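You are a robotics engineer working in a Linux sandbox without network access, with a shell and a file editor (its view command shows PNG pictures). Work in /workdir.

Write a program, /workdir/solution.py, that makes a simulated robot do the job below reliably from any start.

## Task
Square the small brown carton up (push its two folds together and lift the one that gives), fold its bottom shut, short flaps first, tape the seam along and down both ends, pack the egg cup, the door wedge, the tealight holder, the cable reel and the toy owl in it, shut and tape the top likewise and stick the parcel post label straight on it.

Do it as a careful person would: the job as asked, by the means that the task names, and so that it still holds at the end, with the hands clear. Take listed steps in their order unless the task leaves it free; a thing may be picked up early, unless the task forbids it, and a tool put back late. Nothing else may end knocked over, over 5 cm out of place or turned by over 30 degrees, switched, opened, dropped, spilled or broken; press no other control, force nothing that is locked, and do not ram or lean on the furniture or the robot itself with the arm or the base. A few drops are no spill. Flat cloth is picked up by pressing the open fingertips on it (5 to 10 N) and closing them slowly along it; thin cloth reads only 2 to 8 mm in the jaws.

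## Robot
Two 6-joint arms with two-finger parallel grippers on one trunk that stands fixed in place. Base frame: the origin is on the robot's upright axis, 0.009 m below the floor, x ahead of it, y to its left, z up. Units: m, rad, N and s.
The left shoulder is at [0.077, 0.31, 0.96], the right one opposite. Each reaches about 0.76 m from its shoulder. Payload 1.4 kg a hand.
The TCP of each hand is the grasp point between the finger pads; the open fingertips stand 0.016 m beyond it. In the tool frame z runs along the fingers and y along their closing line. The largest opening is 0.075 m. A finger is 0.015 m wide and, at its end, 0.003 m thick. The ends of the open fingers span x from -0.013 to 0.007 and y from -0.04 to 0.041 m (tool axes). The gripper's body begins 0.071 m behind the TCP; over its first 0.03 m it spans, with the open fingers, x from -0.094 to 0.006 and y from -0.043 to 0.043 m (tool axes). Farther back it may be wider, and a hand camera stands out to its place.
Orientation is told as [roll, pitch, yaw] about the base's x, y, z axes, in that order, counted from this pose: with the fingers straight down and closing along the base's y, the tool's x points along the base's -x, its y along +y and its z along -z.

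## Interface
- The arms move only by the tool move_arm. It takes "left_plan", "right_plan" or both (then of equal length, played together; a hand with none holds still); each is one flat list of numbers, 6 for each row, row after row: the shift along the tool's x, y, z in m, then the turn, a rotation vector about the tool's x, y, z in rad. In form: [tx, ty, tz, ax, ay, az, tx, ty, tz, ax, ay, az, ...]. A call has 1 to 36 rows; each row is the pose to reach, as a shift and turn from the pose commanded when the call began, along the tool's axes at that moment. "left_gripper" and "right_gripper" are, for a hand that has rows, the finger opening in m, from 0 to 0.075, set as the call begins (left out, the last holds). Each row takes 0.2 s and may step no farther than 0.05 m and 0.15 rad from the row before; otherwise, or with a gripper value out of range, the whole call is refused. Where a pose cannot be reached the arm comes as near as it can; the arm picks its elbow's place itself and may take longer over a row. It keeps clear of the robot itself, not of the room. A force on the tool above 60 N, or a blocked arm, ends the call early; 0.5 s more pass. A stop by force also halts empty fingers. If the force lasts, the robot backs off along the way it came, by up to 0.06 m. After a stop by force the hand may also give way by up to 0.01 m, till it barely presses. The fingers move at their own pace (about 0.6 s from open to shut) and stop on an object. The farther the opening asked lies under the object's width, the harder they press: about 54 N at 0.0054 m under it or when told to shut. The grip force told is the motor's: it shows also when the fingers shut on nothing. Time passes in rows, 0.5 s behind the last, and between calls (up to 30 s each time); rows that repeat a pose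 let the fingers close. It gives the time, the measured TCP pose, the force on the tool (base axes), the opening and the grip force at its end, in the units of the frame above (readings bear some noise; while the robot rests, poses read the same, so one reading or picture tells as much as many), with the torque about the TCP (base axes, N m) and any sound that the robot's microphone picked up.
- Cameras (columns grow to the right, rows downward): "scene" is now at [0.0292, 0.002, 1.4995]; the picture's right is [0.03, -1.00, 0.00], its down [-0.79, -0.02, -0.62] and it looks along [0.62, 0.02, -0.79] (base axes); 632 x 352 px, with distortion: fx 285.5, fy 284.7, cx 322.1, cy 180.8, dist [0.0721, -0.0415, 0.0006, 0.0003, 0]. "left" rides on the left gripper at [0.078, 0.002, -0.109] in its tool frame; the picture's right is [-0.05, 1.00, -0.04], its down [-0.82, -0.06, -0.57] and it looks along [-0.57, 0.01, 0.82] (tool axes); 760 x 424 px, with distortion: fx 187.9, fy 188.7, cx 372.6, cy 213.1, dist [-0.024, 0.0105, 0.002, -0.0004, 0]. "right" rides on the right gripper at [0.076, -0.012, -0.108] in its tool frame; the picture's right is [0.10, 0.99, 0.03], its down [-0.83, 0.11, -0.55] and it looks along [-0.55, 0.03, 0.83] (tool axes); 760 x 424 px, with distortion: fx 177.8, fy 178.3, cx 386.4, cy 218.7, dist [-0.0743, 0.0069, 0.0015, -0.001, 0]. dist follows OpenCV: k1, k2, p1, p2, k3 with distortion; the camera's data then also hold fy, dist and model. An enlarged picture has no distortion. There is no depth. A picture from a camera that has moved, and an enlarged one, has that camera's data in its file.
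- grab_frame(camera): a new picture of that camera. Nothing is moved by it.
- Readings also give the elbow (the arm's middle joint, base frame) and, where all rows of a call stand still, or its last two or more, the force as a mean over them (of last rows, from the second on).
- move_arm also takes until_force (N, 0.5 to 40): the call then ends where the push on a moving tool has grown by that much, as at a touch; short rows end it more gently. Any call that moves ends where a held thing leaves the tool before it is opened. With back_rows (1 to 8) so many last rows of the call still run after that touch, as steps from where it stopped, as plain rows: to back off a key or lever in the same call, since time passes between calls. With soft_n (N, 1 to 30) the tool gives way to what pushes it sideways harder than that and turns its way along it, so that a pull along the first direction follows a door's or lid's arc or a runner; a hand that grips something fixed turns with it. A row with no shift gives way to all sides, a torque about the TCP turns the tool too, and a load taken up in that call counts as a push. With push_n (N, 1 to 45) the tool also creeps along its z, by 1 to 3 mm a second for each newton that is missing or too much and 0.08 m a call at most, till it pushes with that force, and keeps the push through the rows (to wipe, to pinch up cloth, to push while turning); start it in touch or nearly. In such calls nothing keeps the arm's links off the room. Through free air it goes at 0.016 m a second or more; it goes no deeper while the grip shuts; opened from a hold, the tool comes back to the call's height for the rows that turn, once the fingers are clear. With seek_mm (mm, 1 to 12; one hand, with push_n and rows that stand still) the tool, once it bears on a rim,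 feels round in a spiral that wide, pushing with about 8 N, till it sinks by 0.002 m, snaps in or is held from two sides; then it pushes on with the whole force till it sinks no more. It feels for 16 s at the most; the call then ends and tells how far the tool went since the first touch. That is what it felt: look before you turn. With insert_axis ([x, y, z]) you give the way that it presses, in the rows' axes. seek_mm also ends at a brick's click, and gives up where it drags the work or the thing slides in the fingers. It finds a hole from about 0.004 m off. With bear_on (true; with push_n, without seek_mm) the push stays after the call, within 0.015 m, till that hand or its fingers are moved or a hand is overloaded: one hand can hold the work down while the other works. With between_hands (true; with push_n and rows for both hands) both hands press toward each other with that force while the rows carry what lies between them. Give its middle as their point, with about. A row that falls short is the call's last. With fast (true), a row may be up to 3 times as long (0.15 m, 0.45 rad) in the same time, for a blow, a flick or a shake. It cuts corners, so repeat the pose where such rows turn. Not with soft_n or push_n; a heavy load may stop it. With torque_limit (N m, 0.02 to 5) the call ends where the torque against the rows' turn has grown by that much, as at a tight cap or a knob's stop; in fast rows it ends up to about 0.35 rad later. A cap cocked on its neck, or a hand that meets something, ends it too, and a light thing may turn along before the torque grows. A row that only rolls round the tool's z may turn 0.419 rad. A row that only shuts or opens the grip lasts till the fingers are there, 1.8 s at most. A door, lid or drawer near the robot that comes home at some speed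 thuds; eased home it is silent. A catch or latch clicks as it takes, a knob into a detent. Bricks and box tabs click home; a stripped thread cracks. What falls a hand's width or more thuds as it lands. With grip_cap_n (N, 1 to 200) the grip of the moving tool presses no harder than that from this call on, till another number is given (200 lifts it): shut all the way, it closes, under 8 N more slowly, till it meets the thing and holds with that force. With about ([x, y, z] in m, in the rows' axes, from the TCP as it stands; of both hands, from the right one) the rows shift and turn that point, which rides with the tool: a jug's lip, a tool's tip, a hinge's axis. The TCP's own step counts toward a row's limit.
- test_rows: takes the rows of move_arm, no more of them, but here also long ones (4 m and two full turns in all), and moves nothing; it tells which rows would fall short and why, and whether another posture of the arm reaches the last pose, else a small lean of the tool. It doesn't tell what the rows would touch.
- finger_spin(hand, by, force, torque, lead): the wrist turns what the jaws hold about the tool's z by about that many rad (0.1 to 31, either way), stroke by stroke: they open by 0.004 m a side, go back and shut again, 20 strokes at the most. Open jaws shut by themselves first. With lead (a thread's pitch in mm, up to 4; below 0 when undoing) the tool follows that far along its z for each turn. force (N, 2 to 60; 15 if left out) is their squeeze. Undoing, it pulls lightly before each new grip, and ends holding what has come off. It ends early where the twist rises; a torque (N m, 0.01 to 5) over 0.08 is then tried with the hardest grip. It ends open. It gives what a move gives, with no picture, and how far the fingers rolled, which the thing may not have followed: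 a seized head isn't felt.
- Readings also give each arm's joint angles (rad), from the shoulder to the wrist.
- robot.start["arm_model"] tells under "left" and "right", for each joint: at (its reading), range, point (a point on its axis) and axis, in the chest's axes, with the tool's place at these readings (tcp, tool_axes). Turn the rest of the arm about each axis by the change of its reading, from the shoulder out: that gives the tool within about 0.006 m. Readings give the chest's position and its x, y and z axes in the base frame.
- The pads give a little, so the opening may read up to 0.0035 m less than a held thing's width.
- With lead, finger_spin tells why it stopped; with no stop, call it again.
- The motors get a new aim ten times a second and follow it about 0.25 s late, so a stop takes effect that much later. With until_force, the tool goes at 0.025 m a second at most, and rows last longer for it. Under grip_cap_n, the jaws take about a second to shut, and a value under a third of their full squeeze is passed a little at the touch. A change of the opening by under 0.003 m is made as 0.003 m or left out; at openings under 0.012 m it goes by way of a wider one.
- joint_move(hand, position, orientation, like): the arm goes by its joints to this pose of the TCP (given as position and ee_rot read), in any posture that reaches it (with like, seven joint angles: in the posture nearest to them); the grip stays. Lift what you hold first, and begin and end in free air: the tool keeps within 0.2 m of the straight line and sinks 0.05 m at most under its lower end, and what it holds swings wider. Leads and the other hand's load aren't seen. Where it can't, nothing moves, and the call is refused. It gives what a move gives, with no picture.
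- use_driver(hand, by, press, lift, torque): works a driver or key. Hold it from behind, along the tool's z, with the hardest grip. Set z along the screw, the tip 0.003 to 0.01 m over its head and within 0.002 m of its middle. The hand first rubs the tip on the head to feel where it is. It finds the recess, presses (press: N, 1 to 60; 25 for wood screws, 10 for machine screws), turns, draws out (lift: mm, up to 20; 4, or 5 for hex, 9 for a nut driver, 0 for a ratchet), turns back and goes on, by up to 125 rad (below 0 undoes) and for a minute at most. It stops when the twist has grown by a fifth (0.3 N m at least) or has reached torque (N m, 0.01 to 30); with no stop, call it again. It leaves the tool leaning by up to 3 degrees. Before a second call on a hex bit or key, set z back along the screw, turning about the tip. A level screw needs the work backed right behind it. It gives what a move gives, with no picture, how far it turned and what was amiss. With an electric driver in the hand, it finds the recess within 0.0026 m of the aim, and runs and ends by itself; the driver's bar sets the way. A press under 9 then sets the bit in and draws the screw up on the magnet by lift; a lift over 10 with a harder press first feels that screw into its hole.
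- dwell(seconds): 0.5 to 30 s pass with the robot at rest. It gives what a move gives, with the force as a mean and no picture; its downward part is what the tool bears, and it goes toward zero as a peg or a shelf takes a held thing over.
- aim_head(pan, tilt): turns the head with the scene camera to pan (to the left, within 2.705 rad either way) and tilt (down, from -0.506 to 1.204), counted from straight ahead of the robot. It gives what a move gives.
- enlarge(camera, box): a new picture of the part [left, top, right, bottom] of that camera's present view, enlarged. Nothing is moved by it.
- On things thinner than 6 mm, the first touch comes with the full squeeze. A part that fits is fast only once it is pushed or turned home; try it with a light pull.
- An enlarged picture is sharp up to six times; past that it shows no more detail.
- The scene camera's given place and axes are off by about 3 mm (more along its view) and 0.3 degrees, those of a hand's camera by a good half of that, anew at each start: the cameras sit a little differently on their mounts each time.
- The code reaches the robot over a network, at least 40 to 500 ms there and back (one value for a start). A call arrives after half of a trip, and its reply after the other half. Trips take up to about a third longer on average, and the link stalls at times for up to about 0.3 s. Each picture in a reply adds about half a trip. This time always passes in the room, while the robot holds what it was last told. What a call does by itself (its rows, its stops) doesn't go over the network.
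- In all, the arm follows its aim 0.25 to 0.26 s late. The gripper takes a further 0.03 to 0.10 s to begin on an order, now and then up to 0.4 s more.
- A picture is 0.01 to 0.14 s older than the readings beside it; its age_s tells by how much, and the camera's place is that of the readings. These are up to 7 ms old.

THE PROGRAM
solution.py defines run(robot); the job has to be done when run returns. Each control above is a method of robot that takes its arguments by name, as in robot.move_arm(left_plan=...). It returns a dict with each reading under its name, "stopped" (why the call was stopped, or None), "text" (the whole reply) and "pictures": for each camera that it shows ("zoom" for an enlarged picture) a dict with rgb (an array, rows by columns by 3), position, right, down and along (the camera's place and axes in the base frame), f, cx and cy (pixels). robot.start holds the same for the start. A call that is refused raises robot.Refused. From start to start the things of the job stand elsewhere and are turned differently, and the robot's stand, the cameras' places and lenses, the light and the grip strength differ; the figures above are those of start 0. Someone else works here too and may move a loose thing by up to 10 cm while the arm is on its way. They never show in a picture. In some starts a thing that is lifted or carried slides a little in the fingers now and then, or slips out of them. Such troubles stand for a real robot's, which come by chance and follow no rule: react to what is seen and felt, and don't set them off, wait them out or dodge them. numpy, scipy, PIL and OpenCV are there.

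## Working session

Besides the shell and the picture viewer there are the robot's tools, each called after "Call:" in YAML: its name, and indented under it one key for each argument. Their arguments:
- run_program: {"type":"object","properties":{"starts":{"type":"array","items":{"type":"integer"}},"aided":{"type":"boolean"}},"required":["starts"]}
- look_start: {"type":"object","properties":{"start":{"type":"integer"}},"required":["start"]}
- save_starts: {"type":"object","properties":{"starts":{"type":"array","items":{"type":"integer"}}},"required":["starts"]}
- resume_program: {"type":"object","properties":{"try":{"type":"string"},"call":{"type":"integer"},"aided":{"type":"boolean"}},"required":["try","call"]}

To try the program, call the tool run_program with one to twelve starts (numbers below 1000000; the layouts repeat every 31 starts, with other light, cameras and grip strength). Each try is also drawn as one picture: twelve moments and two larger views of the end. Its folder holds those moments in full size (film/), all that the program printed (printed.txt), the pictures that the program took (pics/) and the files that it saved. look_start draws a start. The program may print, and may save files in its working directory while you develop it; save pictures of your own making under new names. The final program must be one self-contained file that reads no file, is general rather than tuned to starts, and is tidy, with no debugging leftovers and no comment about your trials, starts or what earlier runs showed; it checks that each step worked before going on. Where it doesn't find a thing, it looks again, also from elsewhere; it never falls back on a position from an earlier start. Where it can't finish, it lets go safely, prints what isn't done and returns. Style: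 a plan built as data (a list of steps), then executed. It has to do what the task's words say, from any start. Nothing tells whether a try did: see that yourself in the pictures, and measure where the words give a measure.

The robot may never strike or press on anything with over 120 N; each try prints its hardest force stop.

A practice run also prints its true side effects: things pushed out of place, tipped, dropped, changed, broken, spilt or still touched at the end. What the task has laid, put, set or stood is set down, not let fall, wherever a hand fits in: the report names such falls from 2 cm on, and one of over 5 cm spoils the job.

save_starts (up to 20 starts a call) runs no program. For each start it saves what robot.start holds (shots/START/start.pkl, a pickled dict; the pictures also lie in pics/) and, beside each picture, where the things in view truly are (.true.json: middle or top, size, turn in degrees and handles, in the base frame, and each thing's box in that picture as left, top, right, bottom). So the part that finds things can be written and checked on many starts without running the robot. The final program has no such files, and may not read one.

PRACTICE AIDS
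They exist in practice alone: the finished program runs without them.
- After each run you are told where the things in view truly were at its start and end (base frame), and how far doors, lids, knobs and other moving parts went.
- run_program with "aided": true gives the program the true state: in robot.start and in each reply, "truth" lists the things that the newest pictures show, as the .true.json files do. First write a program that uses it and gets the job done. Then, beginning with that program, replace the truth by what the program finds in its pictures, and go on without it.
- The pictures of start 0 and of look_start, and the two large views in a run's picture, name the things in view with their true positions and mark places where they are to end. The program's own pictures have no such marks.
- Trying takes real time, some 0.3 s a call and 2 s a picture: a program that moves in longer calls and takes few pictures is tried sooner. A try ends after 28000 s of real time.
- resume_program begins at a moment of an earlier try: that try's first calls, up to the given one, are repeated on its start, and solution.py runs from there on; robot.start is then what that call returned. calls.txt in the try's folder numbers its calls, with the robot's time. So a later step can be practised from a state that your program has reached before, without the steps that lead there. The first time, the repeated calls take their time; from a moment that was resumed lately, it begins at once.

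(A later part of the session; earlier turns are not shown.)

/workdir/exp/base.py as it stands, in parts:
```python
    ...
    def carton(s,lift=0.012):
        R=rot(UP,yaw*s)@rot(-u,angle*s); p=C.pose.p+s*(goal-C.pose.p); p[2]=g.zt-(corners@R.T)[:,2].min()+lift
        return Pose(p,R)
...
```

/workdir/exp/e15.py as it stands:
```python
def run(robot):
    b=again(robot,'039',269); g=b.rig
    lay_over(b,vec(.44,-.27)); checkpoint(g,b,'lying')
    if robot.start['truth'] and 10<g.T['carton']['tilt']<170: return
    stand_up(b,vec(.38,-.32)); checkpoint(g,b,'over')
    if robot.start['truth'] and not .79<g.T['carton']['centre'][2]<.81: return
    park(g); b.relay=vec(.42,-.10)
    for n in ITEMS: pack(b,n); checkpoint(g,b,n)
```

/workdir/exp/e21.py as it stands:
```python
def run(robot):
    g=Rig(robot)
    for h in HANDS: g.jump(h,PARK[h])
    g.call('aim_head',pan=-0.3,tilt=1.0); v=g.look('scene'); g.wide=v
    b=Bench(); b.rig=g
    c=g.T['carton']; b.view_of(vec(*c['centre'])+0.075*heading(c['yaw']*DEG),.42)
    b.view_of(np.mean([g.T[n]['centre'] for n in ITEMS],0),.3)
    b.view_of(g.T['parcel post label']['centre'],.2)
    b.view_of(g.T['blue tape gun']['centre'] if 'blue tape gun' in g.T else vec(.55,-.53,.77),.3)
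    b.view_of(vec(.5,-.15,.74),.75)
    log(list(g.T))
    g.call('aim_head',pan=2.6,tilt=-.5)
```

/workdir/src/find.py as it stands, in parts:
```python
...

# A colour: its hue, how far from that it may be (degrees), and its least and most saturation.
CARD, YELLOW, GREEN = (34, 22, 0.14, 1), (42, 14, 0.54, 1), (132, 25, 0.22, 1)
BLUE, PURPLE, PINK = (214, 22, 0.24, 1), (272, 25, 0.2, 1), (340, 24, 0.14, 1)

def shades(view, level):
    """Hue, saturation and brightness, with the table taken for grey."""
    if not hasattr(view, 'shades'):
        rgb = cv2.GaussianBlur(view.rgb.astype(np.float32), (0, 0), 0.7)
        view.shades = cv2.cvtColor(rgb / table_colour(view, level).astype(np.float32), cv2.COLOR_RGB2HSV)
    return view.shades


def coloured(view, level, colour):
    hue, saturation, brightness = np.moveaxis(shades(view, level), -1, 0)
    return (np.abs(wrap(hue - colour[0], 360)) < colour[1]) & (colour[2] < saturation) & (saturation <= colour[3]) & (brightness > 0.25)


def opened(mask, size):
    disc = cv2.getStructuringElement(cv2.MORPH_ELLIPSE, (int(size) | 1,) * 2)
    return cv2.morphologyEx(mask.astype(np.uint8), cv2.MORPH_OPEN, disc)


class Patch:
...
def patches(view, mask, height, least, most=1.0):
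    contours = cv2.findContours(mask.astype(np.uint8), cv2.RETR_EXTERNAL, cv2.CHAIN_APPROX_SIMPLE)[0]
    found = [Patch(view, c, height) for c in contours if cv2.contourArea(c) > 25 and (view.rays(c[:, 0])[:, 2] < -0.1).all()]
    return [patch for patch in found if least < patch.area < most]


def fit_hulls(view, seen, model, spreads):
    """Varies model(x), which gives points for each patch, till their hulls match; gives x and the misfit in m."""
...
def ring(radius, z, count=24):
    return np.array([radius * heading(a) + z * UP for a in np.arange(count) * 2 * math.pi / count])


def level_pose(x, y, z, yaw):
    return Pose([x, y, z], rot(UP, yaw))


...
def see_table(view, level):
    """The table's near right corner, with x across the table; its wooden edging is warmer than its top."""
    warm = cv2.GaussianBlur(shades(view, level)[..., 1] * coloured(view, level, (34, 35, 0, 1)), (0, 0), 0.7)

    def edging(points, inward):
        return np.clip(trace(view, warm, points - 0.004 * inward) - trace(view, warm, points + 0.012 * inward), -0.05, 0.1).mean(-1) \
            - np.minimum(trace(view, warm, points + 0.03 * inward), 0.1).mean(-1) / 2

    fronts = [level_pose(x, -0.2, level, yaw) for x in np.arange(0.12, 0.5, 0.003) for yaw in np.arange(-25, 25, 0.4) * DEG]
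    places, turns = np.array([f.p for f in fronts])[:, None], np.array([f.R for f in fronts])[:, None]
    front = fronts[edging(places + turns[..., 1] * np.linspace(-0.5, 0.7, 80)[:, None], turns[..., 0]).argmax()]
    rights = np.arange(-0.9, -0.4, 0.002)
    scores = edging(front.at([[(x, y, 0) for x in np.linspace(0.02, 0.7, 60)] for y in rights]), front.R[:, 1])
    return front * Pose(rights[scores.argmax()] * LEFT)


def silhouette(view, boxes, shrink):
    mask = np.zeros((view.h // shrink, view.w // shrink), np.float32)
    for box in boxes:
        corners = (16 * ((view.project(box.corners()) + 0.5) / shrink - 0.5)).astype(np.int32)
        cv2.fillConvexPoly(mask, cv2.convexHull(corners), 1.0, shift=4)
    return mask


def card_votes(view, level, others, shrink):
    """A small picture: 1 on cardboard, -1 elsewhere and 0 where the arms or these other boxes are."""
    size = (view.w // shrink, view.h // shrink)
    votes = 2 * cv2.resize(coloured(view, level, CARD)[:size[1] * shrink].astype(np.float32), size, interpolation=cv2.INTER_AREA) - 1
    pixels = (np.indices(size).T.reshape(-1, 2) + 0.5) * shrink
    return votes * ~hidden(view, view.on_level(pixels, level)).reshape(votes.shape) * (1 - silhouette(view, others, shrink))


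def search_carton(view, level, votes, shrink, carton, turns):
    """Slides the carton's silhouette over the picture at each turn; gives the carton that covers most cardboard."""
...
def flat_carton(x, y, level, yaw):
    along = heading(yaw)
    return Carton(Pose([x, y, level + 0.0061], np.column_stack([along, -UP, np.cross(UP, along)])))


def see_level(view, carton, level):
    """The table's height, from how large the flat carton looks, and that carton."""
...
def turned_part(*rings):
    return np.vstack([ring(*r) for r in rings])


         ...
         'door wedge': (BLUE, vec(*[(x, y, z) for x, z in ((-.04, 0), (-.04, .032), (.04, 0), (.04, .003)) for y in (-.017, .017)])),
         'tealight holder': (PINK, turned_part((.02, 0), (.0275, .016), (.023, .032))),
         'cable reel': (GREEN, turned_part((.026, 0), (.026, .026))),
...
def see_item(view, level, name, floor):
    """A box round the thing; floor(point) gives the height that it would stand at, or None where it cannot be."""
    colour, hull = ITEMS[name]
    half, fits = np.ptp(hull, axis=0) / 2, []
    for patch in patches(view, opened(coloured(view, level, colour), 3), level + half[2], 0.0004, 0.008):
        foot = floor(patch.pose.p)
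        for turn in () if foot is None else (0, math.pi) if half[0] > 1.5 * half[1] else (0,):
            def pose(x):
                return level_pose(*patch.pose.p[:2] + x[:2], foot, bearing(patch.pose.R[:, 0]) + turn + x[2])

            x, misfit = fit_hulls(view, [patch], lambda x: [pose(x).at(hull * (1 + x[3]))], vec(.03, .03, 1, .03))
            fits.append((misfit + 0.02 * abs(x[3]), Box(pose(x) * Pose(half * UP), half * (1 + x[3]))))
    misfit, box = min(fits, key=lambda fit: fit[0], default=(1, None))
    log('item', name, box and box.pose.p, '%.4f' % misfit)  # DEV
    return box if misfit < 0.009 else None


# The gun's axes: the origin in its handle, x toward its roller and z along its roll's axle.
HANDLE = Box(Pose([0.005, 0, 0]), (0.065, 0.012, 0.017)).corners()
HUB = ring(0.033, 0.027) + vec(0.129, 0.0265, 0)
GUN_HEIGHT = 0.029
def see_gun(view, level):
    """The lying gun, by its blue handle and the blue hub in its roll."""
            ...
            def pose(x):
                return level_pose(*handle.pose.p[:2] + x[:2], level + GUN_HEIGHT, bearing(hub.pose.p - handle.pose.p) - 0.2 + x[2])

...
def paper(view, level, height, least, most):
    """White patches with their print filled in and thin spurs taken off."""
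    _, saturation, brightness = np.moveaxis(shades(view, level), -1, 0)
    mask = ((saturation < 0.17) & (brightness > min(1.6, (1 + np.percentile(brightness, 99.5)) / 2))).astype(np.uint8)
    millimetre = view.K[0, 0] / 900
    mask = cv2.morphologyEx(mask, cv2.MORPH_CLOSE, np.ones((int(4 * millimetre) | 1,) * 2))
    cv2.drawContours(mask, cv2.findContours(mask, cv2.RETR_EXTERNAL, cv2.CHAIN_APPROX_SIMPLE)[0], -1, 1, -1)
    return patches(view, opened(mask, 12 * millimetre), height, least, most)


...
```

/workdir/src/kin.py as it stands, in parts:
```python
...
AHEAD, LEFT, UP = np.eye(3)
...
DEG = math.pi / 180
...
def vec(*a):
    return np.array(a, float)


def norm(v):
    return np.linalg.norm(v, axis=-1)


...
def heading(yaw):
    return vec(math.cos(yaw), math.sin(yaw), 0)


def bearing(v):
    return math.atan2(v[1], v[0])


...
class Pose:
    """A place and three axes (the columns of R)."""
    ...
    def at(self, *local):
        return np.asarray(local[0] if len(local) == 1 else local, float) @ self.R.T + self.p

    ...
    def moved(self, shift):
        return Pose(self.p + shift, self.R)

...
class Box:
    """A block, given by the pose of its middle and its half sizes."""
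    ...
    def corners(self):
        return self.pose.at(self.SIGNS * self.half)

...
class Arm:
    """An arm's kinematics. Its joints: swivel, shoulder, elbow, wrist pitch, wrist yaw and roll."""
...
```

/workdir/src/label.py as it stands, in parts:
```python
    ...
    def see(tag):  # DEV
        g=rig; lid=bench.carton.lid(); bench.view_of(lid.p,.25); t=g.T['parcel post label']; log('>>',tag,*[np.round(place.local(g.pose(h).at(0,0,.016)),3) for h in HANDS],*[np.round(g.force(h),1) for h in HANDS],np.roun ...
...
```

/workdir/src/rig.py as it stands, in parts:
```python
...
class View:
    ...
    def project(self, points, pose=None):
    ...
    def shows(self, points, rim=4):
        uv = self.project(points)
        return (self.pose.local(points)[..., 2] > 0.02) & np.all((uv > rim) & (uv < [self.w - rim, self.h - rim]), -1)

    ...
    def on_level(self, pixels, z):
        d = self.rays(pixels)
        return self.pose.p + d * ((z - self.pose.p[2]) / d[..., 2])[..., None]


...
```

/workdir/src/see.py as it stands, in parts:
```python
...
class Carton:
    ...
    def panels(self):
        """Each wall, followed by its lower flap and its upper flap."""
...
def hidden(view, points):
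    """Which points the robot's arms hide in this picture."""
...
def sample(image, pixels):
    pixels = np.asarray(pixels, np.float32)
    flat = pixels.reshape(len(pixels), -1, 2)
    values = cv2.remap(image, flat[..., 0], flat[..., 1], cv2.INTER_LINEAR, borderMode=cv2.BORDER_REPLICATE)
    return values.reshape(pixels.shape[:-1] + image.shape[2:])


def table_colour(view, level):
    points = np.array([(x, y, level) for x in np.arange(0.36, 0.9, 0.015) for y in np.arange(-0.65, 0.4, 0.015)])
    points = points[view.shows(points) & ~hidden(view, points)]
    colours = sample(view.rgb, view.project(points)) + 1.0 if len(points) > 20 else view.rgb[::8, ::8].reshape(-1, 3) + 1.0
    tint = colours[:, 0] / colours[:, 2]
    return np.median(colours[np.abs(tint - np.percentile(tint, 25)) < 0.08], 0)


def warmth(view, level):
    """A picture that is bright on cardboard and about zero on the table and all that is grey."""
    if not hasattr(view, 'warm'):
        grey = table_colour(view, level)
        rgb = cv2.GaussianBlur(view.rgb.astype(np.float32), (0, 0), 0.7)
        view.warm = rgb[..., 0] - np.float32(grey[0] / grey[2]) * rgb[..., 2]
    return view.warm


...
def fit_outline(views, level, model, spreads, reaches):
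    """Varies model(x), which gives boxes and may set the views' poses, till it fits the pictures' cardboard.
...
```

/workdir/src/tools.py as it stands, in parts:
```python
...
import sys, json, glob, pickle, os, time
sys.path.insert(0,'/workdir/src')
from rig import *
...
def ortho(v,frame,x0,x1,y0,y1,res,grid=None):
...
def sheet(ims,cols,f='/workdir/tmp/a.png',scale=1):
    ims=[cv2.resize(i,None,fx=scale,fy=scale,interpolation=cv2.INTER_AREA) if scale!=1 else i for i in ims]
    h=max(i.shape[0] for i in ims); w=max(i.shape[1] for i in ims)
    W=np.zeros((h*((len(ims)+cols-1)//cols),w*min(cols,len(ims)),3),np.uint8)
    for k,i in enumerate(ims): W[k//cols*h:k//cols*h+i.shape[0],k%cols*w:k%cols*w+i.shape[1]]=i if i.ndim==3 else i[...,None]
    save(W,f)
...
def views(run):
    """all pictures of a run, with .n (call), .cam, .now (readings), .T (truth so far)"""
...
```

View /workdir/tmp/a.png

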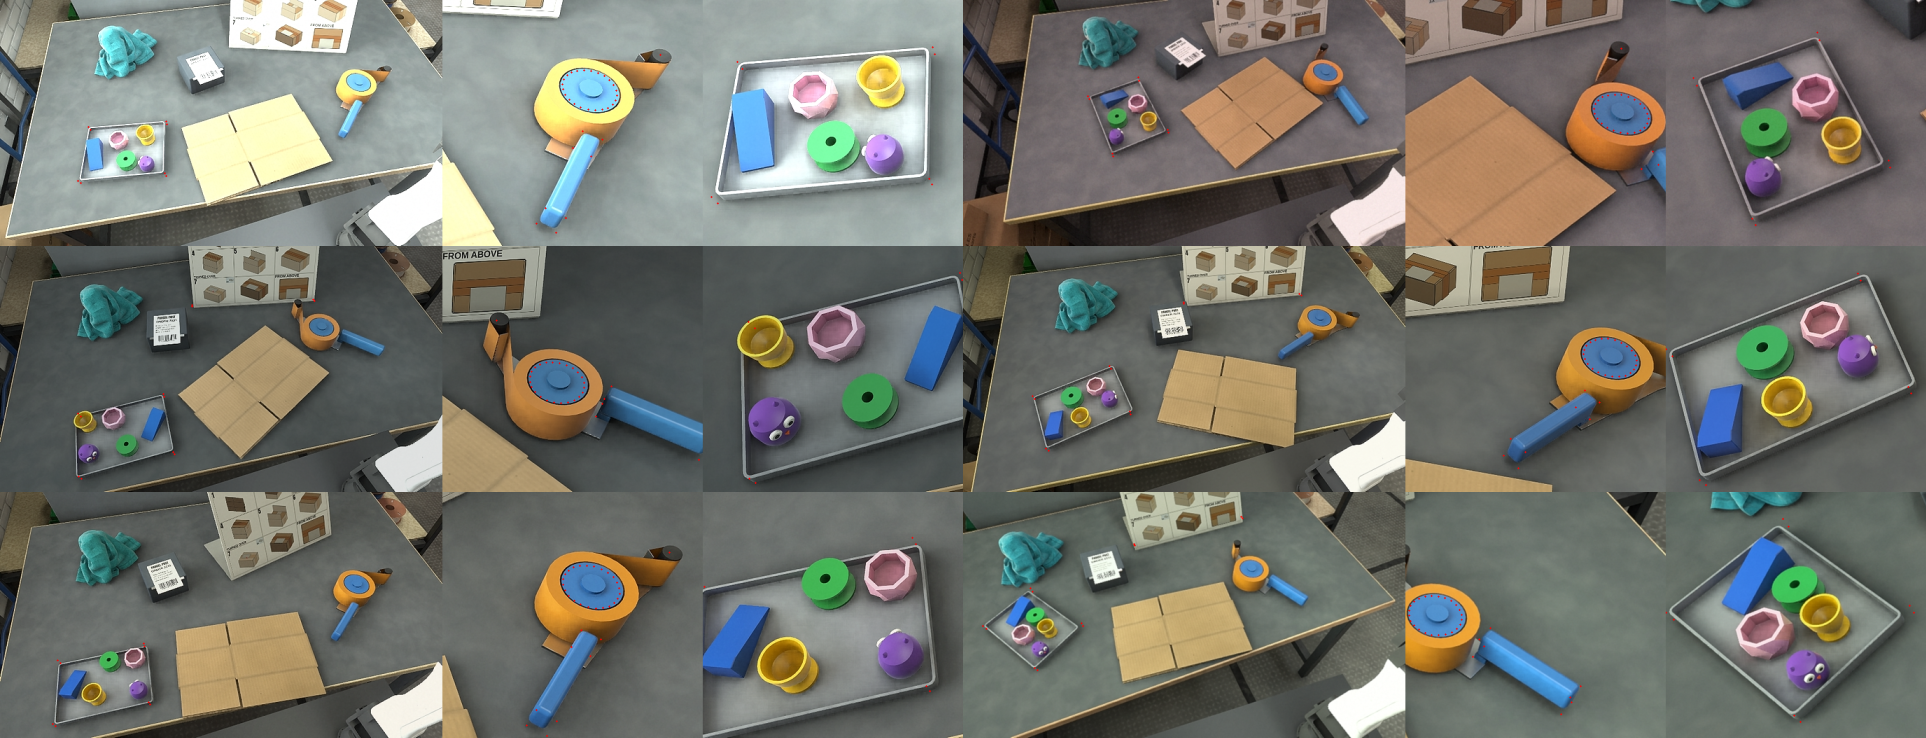

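```bash
cd /workdir && python3 - <<'E'
import re
s=open('src/find.py').read()
s=s.replace("""        rgb = cv2.GaussianBlur(view.rgb.astype(np.float32), (0, 0), 0.7)
        view.shades = cv2.cvtColor(rgb / table_colour(view, level).astype(np.float32), cv2.COLOR_RGB2HSV)
""","""        rgb, grey = cv2.GaussianBlur(view.rgb.astype(np.float32), (0, 0), 0.7), table_colour(view, level)
        view.shades = cv2.cvtColor(np.minimum(rgb / grey, 255 / grey.max()).astype(np.float32), cv2.COLOR_RGB2HSV)
""")
open('src/find.py','w').write(s)
E
cat > tmp/w.py <<'E'
import sys; sys.path.insert(0,'/workdir/src')
from tools import *
import find
from find import *
find.log=lambda *a:0
v=[v for v in views('053_start24')][2]; h=shades(v,.743)
a=v.rgb[50:270,160:470]; H=h[50:270,160:470]
hue=cv2.cvtColor(np.dstack([H[...,0],np.ones_like(H[...,0]),(H[...,1]>.06).astype(np.float32)]),cv2.COLOR_HSV2RGB)*255
sheet([a,hue.astype(np.uint8),cv2.applyColorMap((np.floor(H[...,1]*10)*25).astype(np.uint8),cv2.COLORMAP_TURBO)[...,::-1]],3,scale=2)
# gun dims
D=[]
for s in (24,26,14,18,7,10,19,20,2,15,30):
    vs=[v for v in views('053_start%d'%s)]; T=vs[-1].T; v=vs[5]; C=search_carton(v,.74,card_votes(v,.74,[],4),4,flat_carton(.5,-.2,.74,-90*DEG),range(-60,61,10)); z,C=see_level(vs[1],C,.74); bias=C.panels()[9].pose.p-T['carton']['centre']
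    v=vs[4]; G=see_gun(v,z); b=patches(v,opened(coloured(v,z,BLUE),3),z+.05,.0012,.012); hub=min(b,key=lambda p:norm(p.pose.p-G.at(.129,.0265,0))); hd=min(b,key=lambda p:norm(p.pose.p-G.p))
    def m(x):
        P=G*level_pose(x[0],x[1],0,x[2]); r=.005; c=Box(Pose([0.005,0,0]),vec(.065,.012,.017)+x[3:6]-r).corners()
        return [P.at((c[:,None]+r*Arm.WAYS).reshape(-1,3)),P.at(ring(.037+x[6],.027+x[7])+vec(.129+x[8],.0265+x[9],0))]
    x,mf=fit_hulls(v,[hd,hub],m,vec(.05,.05,.3,.01,.01,.01,.01,.001,.01,.01)); print(s,np.round(x*1000,1),'%.4f'%mf, (G*level_pose(x[0],x[1],0,x[2])).moved(-bias) if 'blue tape gun' in T else '',[T['blue tape gun'][k] for k in('handles','yaw','size')] if 'blue tape gun' in T else '')
E
python3 tmp/w.py | tr -s ' '
```

```text
Traceback (most recent call last):
  File "/workdir/tmp/w.py", line 13, in <module>
    vs=[v for v in views('053_start%d'%s)]; T=vs[-1].T; v=vs[5]; C=search_carton(v,.74,card_votes(v,.74,[],4),4,flat_carton(.5,-.2,.74,-90*DEG),range(-60,61,10)); z,C=see_level(vs[1],C,.74); bias=C.panels()[9].pose.p-T['carton']['centre']
                                                                                                                                                                   ^^^
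TypeError: cannot unpack non-iterable NoneType object
```

View /workdir/tmp/a.png

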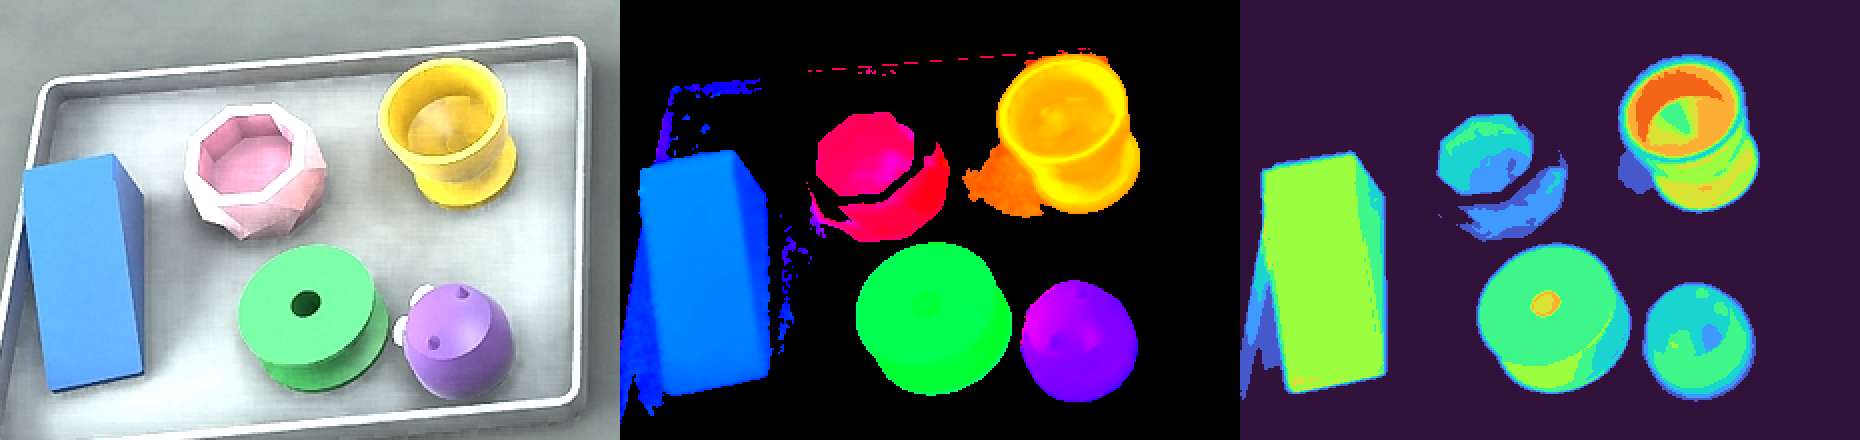

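```bash
cd /workdir && python3 - <<'E'
s=open('src/find.py').read()
s=s.replace("""CARD, YELLOW, GREEN = (34, 22, 0.14, 1), (42, 14, 0.54, 1), (132, 25, 0.22, 1)
BLUE, PURPLE, PINK = (214, 22, 0.24, 1), (272, 25, 0.2, 1), (340, 24, 0.14, 1)""","""CARD, YELLOW, GREEN = (38, 27, 0.13), (48, 17, 0.52), (132, 25, 0.25)
BLUE, PURPLE, PINK = (208, 28, 0.3), (278, 28, 0.2), (337, 27, 0.12)""").replace("and its least and most saturation","and its least saturation")
s=s.replace("(colour[2] < saturation) & (saturation <= colour[3])","(saturation > colour[2])").replace("(34, 35, 0, 1)","(34, 35, 0)")
s=s.replace('''def opened(mask, size):
    disc = cv2.getStructuringElement(cv2.MORPH_ELLIPSE, (int(size) | 1,) * 2)
    return cv2.morphologyEx(mask.astype(np.uint8), cv2.MORPH_OPEN, disc)
''','''def opened(mask, size, operation=cv2.MORPH_OPEN):
    disc = cv2.getStructuringElement(cv2.MORPH_ELLIPSE, (int(size) | 1,) * 2)
    return cv2.morphologyEx(mask.astype(np.uint8), operation, disc)


def bridged(mask, size):
    return opened(mask, size, cv2.MORPH_CLOSE)


def millimetre(view, level):
    """About how many pixels a millimetre on the table takes up."""
    return view.K[0, 0] / (view.pose.p[2] - level) / 1200
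''')
s=s.replace("""    for patch in patches(view, opened(coloured(view, level, colour), 3), level + half[2], 0.0004, 0.008):""","""    mask = bridged(opened(coloured(view, level, colour), 3), 12 * millimetre(view, level))
    for patch in patches(view, mask, level + half[2], 0.0004, 0.008):""")
s=s.replace("""    mask = ((saturation < 0.17) & (brightness > min(1.6, (1 + np.percentile(brightness, 99.5)) / 2))).astype(np.uint8)
    millimetre = view.K[0, 0] / 900
    mask = cv2.morphologyEx(mask, cv2.MORPH_CLOSE, np.ones((int(4 * millimetre) | 1,) * 2))
""","""    white = (saturation < 0.15) & (brightness > min(1.6, 0.35 + 0.65 * np.percentile(brightness, 99.5)))
    mask = bridged(white, 4 * millimetre(view, level))
""").replace("opened(mask, 12 * millimetre), height","opened(mask, 12 * millimetre(view, level)), height")
s=s.replace("turned_part((.02, 0), (.0275, .016), (.023, .032))","turned_part((.024, 0), (.0275, .012), (.0225, .031))")
open('src/find.py','w').write(s)
E
python3 tmp/w.py | tr -s ' '
```

```text
24 [ 1.7 0.3 -17.7 0.4 -1.8 -1.3 -1.6 -0. -2.9 1.7] 0.0003 [0.3785 -0.5079 0.7723 | 180.0 0.0 130.2] [[[0.381, -0.508, 0.772]], -49.0, [0.307, 0.125, 0.058]]
26 [ 1. -1.6 36.9 -0.5 0.8 1.3 -1.1 0. -1.1 -3.8] 0.0006 
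14 [ 0.4 -0.2 33.5 -0.3 -0.4 5.7 -1.4 0. 0.9 -4.3] 0.0003 
18 [ 0.6 -0.6 45.3 0.9 -2.7 3.6 -1. 0.1 -0.2 -6.6] 0.0006 
7 [ 1.1 1.2 -38.9 -2.2 -1.7 2.1 -1.2 -0. -2.5 3. ] 0.0003 
10 [ 1. 1. -41.6 -2.7 -1.5 2.3 -1.1 -0. -2.6 3.4] 0.0003 
19 [ 1.5 -1.3 20.6 -2.2 -0.8 1.8 -1.3 -0. -1.9 -0.8] 0.0003 
20 [ 3.1 2.9 -27.6 0.6 -1.5 -0.6 -0.9 -0. -1.9 0.5] 0.0002 [0.3595 -0.4737 0.7733 | 180.0 0.0 127.0] [[[0.359, -0.473, 0.773]], -53.0, [0.307, 0.125, 0.058]]
2 [ 1.5 0.2 14.3 -0.1 -0.4 4.5 -1.3 0. 0.3 -2.2] 0.0002 
15 [ 3.4 -3.6 52.5 -0.7 0.6 0.8 -1.2 0. -2.1 -2.7] 0.0006 
30 [ 1. -1.4 47. 0. -0.5 1.6 -1.3 0. -1. -5.3] 0.0006 
```

```bash
cd /workdir && cat > tmp/w.py <<'E'
import sys; sys.path.insert(0,'/workdir/src')
from tools import *
import find
from find import *
find.log=lambda *a:0
D=[]; ways = np.array([heading(a)[:2] for a in np.arange(32) * math.pi / 16])
for s in (24,26,14,18,7,10,19,20,2,15,30):
    vs=[v for v in views('053_start%d'%s)]; T=vs[-1].T; v=vs[5]; C=search_carton(v,.74,card_votes(v,.74,[],4),4,flat_carton(.5,-.2,.74,-90*DEG),range(-60,61,10)); z,C=see_level(vs[1],C,.74); bias=C.panels()[9].pose.p-T['carton']['centre']
    v=vs[4]; G=see_gun(v,z); b=patches(v,opened(coloured(v,z,BLUE),3),z+.05,.0012,.012); hub=min(b,key=lambda p:norm(p.pose.p-G.at(.129,.0265,0))); hd=min(b,key=lambda p:norm(p.pose.p-G.p))
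    D.append((s,v,G,[(p.pixels@ways.T).max(0) for p in (hd,hub)],bias,T.get('blue tape gun')))
def parts(k):
    r=abs(k[4]); c=Box(Pose([0.005,0,k[3]]),k[:3]-r).corners()
    return (c[:,None]+r*Arm.WAYS).reshape(-1,3), ring(k[5],k[6])+vec(k[7],k[8],0)
def res(x):
    P=parts(x[:9]); return np.concatenate([(d[1].project((d[2]*level_pose(*x[9+3*i:11+3*i],0,x[11+3*i])).at(p))@ways.T).max(0)-r for i,d in enumerate(D) for p,r in zip(P,d[3])])
x=least_squares(res,np.r_[.065,.012,.017,0,.005,.036,.027,.129,.0265,np.zeros(33)],x_scale=.01).x; print(x[:9],np.abs(res(x)).mean())
for i,d in enumerate(D):
    if d[5]: print((d[2]*level_pose(*x[9+3*i:11+3*i],0,x[11+3*i])).moved(-d[4]),d[5]['handles'],d[5]['yaw']+180)
E
python3 tmp/w.py | tr -s ' '
```

```text
[0.0284 0.0053 0.0087 0.4043 0.0034 0.0157 0.4174 0.0576 0.0111] 1.323587041875361
[0.1748 -0.2302 0.7723 | 180.0 0.0 131.3] [[0.381, -0.508, 0.772]] 131.0
[0.1712 -0.2175 0.7733 | 180.0 0.0 127.6] [[0.359, -0.473, 0.773]] 127.0
```

```bash
cd /workdir && sed -i 's/ring(k\[5\],k\[6\])/ring(k[5],.028)/' tmp/w.py && cat >> tmp/w.py <<'E'
ims=[]
for i in (2,3,4,7):
    d=D[i]; v=d[1]; G=d[2]*level_pose(*x[9+3*i:11+3*i],0,x[11+3*i]); ims.append(ortho(v,G*Pose(.017*UP),-.09,.27,-.09,.1,.0005,.02))
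sheet(ims,2)
E
python3 tmp/w.py | tr -s ' '
```

```text
[ 0.0646 0.0122 0.0198 -0.0013 0.0079 0.0357 -5.7856 0.1251 0.025 ] 1.3100873453125874
[0.3792 -0.5083 0.7723 | 180.0 0.0 131.4] [[0.381, -0.508, 0.772]] 131.0
[0.3603 -0.4743 0.7733 | 180.0 0.0 127.6] [[0.359, -0.473, 0.773]] 127.0
```

View /workdir/tmp/a.png

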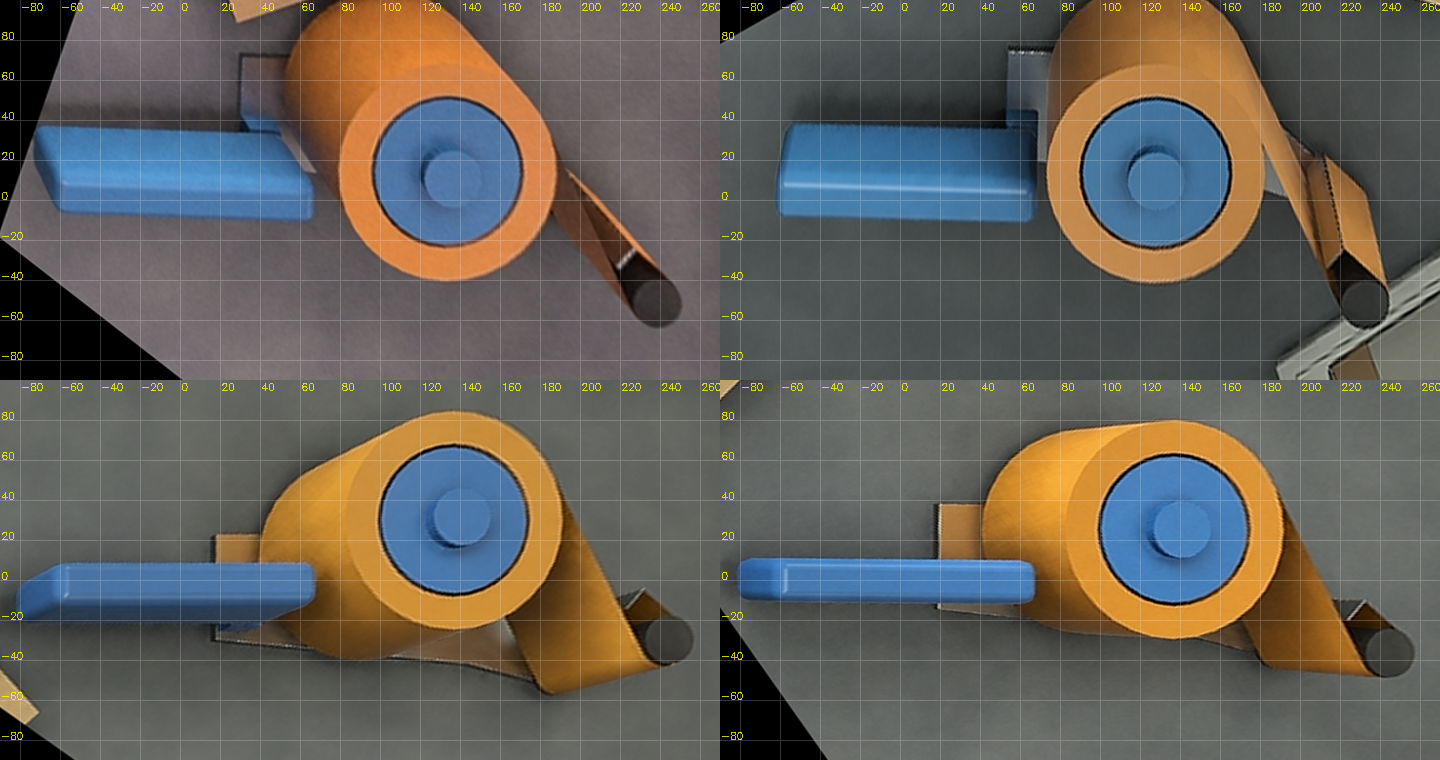

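```bash
cd /workdir && sed -i 's/return (c\[:,None\]+r\*Arm.WAYS).reshape(-1,3),/return np.vstack([(c[:,None]+r*Arm.WAYS).reshape(-1,3),[(a,b,-k[6]) for a in (.045,.06) for b in (-.009,.009)]]),/; s/Pose(\[0.005,0,k\[3\]\])/Pose([0.0,0,k[3]])/' tmp/w.py && python3 tmp/w.py | tr -s ' '
```

```text
[0.065 0.0113 0.0172 0.0022 0.0067 0.0357 0.027 0.1216 0.0268] 1.045708770057512
[0.3809 -0.5103 0.7723 | 180.0 0.0 130.6] [[0.381, -0.508, 0.772]] 131.0
[0.3618 -0.4767 0.7733 | 180.0 0.0 127.0] [[0.359, -0.473, 0.773]] 127.0
```

```bash
cd /workdir && python3 - <<'E'
s=open('src/find.py').read()
s=s.replace("""HANDLE = Box(Pose([0.005, 0, 0]), (0.065, 0.012, 0.017)).corners()
HUB = ring(0.033, 0.027) + vec(0.129, 0.0265, 0)""","""HANDLE = np.vstack([Box(Pose([0.005, 0, 0.002]), (0.063, 0.0095, 0.0155)).corners(), ring(0.009, -0.027) + 0.057 * AHEAD])
HUB = ring(0.0357, 0.028) + vec(0.127, 0.0265, 0)""")
open('src/find.py','w').write(s)
s=open('src/see.py').read()
a=s.index('def table_colour'); b=s.index('def warmth')
s=s[:a]+'''def table_colour(view, level):
    points = np.array([(x, y, level) for x in np.arange(0.36, 0.9, 0.015) for y in np.arange(-0.8, 0.4, 0.015)])
    points = points[view.shows(points) & ~hidden(view, points)]
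    colours = sample(view.rgb, view.project(points)) + 1.0 if len(points) > 50 else view.rgb[::8, ::8].reshape(-1, 3) + 1.0
    paleness = colours.min(1) / colours.max(1)
    colours = colours[paleness >= min(0.75, np.percentile(paleness, 90))]
    tint = colours[:, 0] / colours[:, 2]
    return np.median(colours[np.abs(tint - np.sort(tint)[len(tint) // 3]) < 0.08], 0)


'''+s[b:]
open('src/see.py','w').write(s)
E
python3 tmp/v.py | tr -s ' ' | head -4; for r in 021 026 039 044 045 049 052; do grep -h '!!' runs/${r}_start6/log.txt | cut -c1-110 | sed -E 's/[0-9.]+/N/g' ; done | sort | uniq -c | sort -rn | head; grep '^>>\|slid' runs/021_start6/log.txt | sed -E 's/ ?\b(f|b|r)[a-z]{1,2}:-?[0-9]+\??//g; s/ l[bt]f:-?[0-9]+\??//g' | tr -s ' ' | cut -c1-130; cat exp/e15.py | tail -5
```

```text
24 [ 1. -3. 0.] -0.4 G 0.0025 0.0009 | [ 1 -1] -4 1 | [3 1] -1 0 -0d | [ 0 -1] -4 0 | [2 0] 0 0 | [0 0] 1 0 L [ 1. -2. -0.] -0.9 0.0009 0.0003 0.0193 1.4s
26 [-0. -3. -2.] 0.1 G 0.0012 0.0007 | [2 2] -1 1 | [1 2] -1 1 -2d | [0 1] 0 0 | [-1 1] -1 0 | [-3 2] 2 0 L [ 2. 0. -2.] 0.2 0.0009 0.0004 0.0057 1.2s
14 [0. 7. 0.] 0.5 G 0.0014 0.0005 | [-1 -1] -3 0 | [1 0] 0 1 -0d | [ 0 -1] 1 0 | [ 1 -1] 0 1 | [-1 0] 2 0 L [ 1. -1. -2.] -1.4 0.0007 0.0006 0.0006 1.3s
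18 [-4. -9. 3.] -0.5 G 0.0014 0.0008 | [1 0] -1 0 | [1 0] -1 0 -0d | [3 1] 2 1 | [0 1] 0 0 | [-1 1] 4 1 L [-0. -1. -0.] 0.1 0.0004 0.0002 0.0031 1.2s
      3      !! heard: snap
      3      !! heard: rip, rip, rip
      3      !! heard: rip
      2      !! heard: snap, rip
      1      !! heard: rip, rip
>> squeeze lw:2 [-0.0083 0.0007 0.3726 0.0052 0.381 ] [-5.7 5.1]
>> (12, 17) lw:11 [-0.0079 0.0017 0.3635 0.032 0.3726] [-14.3 16. ]
>> (50, 4) lw:45 [-0.0118 -0.0001 0.3222 0.1123 0.3525] [-4.7 4.4]
>> (80, 2) lw:77 [-0.0111 0.0006 0.2543 0.1476 0.3034] [-3.1 3.1]
>> (135, 1.5) lw:135 [-0.0117 0.0021 0.1306 0.1174 0.1832] [-3.5 5. ]
>> (90, 0) lw:90 [-0.012 0.0005 0.2241 0.156 0.2827] [-3.9 -0.4]
>> free lw:84 [-0.012 0.0005 0.2978 0.1559 0.3466] [-2.8 -0.3]
>> (135, 1.5) lw:135 [-0.0113 0.0018 0.1311 0.1189 0.1845] [-2.9 4.3]
>> (90, 0) lw:92 [-0.0117 0.0004 0.2247 0.1569 0.2836] [-4. -1.]
>> free lw:92 [-0.0115 0.0002 0.2952 0.1558 0.3439] [-3.2 -1. ]
>> (135, 1.5) lw:135 [-0.0111 0.0014 0.1322 0.1178 0.1847] [-3.3 4.6]
>> (90, 0) lw:92 [-0.0114 0.0005 0.2245 0.1552 0.2821] [-2.9 -0.2]
>> free lw:92 [-0.0116 0.0004 0.2959 0.1569 0.3451] [-2.8 0.1]
    if robot.start['truth'] and 10<g.T['carton']['tilt']<170: return
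    stand_up(b,vec(.38,-.32)); checkpoint(g,b,'over')
    if robot.start['truth'] and not .79<g.T['carton']['centre'][2]<.81: return
    park(g); b.relay=vec(.42,-.10)
    for n in ITEMS: pack(b,n); checkpoint(g,b,n)Traceback (most recent call last):
  File "/workdir/tmp/v.py", line 12, in <module>
    z,C=see_level(vs[1],C,.74); bias=C.panels()[9].pose.p-T['carton']['centre']
    ^^^
TypeError: cannot unpack non-iterable NoneType object
```

```bash
cd /workdir && cat > tmp/w.py <<'E'
import sys; sys.path.insert(0,'/workdir/src')
from tools import *
import find
from find import *
vs=[v for v in views('044_start6') if v.cam=='right']; v2=[v for v in views('017_start6') if v.cam=='right' and v.n>44]
ims=[]
for v in vs[:1]+vs[-1:]+v2[:1]:
    m=np.zeros_like(v.rgb)
    for c,k in ((YELLOW,(255,255,0)),(GREEN,(0,255,0)),(BLUE,(0,0,255)),(PURPLE,(160,0,255)),(PINK,(255,128,128))): m[coloured(v,.745,c)]=k
    ims+=[np.vstack([v.rgb,m])]
sheet(ims,3,scale=.7)
E
python3 tmp/w.py
```

```text
(no output)
```

View /workdir/tmp/a.png

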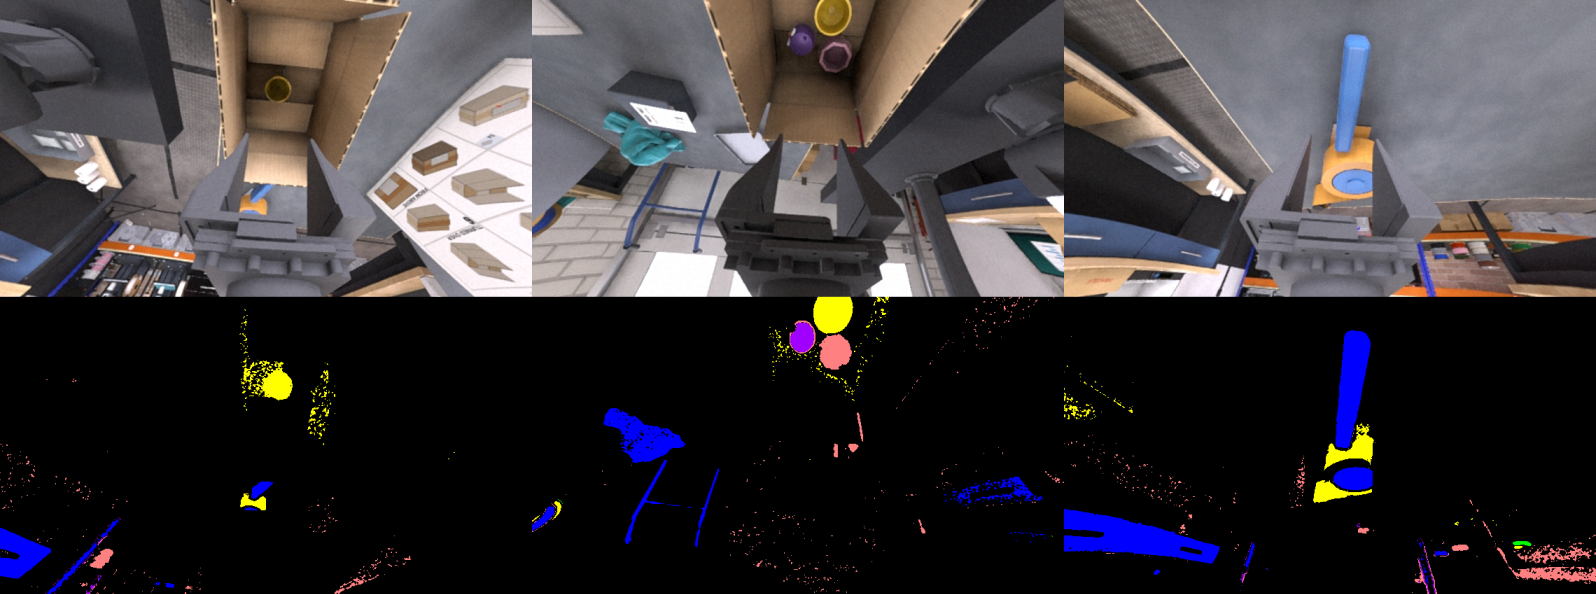

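```bash
cd /workdir && sed -i 's/BLUE, PURPLE, PINK = (208, 28, 0.3)/BLUE, PURPLE, PINK = (215, 24, 0.3)/' src/find.py && cat > tmp/w.py <<'E'
import sys; sys.path.insert(0,'/workdir/src')
from tools import *
import find
from find import *
for s in (24,26,14,18,7,10,19,20,2,15,30):
    vs=views('053_start%d'%s); T=vs[-1].T; v=vs[5]; vo=card_votes(v,.74,[],4); C=search_carton(v,.74,vo,4,flat_carton(.5,-.2,.74,-90*DEG),range(-60,61,10))
    view=vs[1]; carton=C; level=.74
    def model(x):
        place = view.on_level(view.project(carton.pose.p), carton.pose.p[2] + x[2]) + vec(*x[:2], 0)
        return flat_carton(*place[:2], level + x[2], bearing(carton.pose.R[:, 0]) + x[3])
    x, share = fit_outline([view], level, lambda x: model(x).panels(), vec(.02, .02, .03, .1), (0.06, 0.03, 0.012, 0.006, 0.004))
    print(s,np.round(x*1000),'%.2f'%share,table_colour(view,.74))
E
python3 tmp/w.py
```

```text
24 [-0. -1.  4. 45.] 0.82 [157. 167. 166.]
26 [  5.   2.   6. -33.] 0.88 [106. 121. 119.]
14 [-0. -3. -0.  9.] 0.83 [103.  96.  98.]
18 [ -1.  -3.   4. -62.] 0.87 [72. 78. 76.]
7 [ 2. -1. -5.  7.] 0.86 [94. 97. 93.]
10 [  38.   -3.   -2. -255.] 0.73 [84. 89. 96.]
19 [ -8. -27.   8.  71.] 0.02 [ 95.  97. 100.]
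20 [  19.    0.    4. -134.] 0.76 [103. 106. 103.]
2 [-4.  0. -1. 39.] 0.91 [ 98.5 105.  105. ]
15 [  5.  -2.   8. -63.] 0.83 [82. 89. 91.]
30 [ -3.  -1.  -2. -35.] 0.93 [ 96. 105.  97.]
```

```bash
cd /workdir && cat > tmp/w2.py <<'E'
import sys; sys.path.insert(0,'/workdir/src')
from tools import *
import find
from find import *
ims=[]
for s in (10,19,20):
    vs=views('053_start%d'%s); T=vs[-1].T; v=vs[5]; vo=card_votes(v,.74,[],4); C=search_carton(v,.74,vo,4,flat_carton(.5,-.2,.74,-90*DEG),range(-60,61,10))
    ims.append(np.dstack([vo*127+127,silhouette(v,C.panels(),4)*255,0*vo]).astype(np.uint8))
sheet(ims,3,scale=3)
E
python3 tmp/w2.py
```

```text
(no output)
```

View /workdir/tmp/a.png

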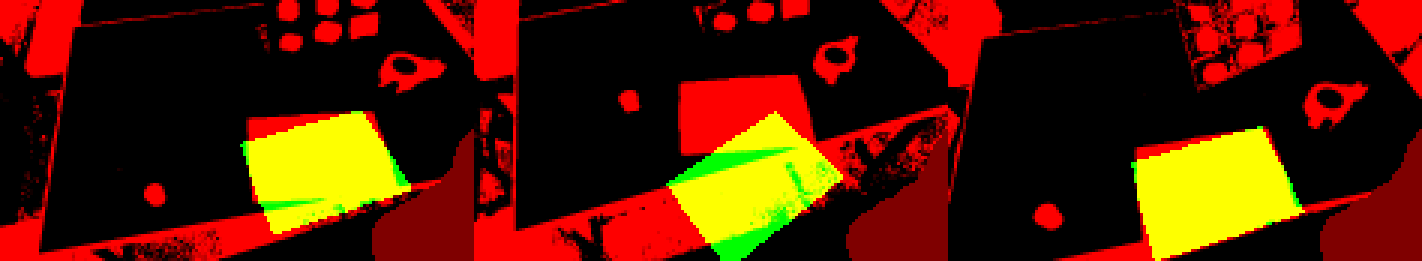

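```bash
cd /workdir && sed -i 's/ \& (brightness > 0.25)/ \& (saturation * brightness > 0.18)/; s/= (38, 27, 0.13)/= (38, 27, 0.16)/' src/find.py && python3 tmp/w.py | cut -d'[' -f1,2 | tr '\n' ';'; python3 tmp/v.py | tr -s ' ' | cut -c1-190 | awk 'NR==1||NR>4'
```

```text
24 [-0. -1.  4. 45.] 0.82 ;26 [  5.   2.   6. -33.] 0.88 ;14 [-0. -3. -0.  9.] 0.83 ;18 [ -1.  -3.   4. -62.] 0.87 ;7 [ 2. -1. -5.  7.] 0.86 ;10 [ 11.   0.  -2. -81.] 0.72 ;19 [ -2.  -1.  -4. -54.] 0.90 ;20 [ 1. -2.  4. 41.] 0.76 ;2 [-4.  0. -1. 39.] 0.91 ;15 [  5.  -2.   8. -63.] 0.83 ;30 [ -3.  -1.  -2. -35.] 0.93 ;24 [ 1. -3. 0.] -0.4 G 0.0025 0.0010 | [ 1 -1] -4 1 | [3 1] -1 0 -0d | [ 1 -1] -5 0 | [2 0] 0 0 | [0 0] 1 0 L [ 1. -2. -0.] -0.9 0.0009 0.0003 0.0193 1.4s
7 [ 2. 1. -5.] -0.6 G 0.0020 0.0007 | [2 0] -1 0 | [1 2] 0 0 -2d | [3 0] 1 1 | [ 1 -1] -1 1 | [1 0] 2 0 L [ 0. -1. 0.] -0.4 0.0009 0.0003 0.0017 1.2s
10 [-9. -1. 2.] 0.4 G 0.0019 0.0007 | [0 1] -1 0 | [0 0] -1 0 0d | [0 1] 0 1 | [0 0] 1 0 | [0 1] 0 0 L [-1. 1. -1.] -0.6 0.0007 0.0005 0.0055 1.3s
19 [11. -2. 1.] -0.1 G 0.0016 0.0005 | [0 0] -1 0 | [-2 0] 0 0 -0d | [0 0] 1 0 | [-2 -1] -2 1 | [-3 0] 2 0 L [-0. 1. -1.] -0.9 0.0007 0.0004 0.0014 1.2s
20 [-7. 2. -0.] 0.3 G 0.0014 0.0006 | [2 0] 0 0 | [0 2] 2 1 -1d | [2 0] -1 0 | [ 1 -1] 2 0 | [ 1 -1] 0 0 L [-1. -1. -1.] -0.3 0.0005 0.0003 0.0003 1.3s
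2 [1. 2. 2.] 0.2 G 0.0014 0.0003 | [2 0] 1 0 | [0 1] 0 0 -1d | [3 0] 0 0 | [1 0] 0 0 | [ 1 -1] 1 1 L [-0. -1. 0.] -0.6 0.0005 0.0004 0.0014 1.2s
15 [-8. -2. 7.] -0.6 G 0.0013 0.0005 | [ 2 -1] -1 0 | [1 0] -1 0 0d | [ 1 -1] -2 0 | [ 1 -1] -1 0 | [ 0 -1] 2 0 L [ 0. -1. -0.] -1.4 0.0006 0.0006 0.0065 1.4s
30 [ 3. 4. -3.] -0.0 G 0.0014 0.0006 | [1 1] 0 0 | [0 0] 0 1 -0d | [0 0] 0 0 | [1 1] -1 1 | [-2 -1] 2 0 L [-1. -0. 1.] -0.2 0.0005 0.0003 0.0012 1.4s
```

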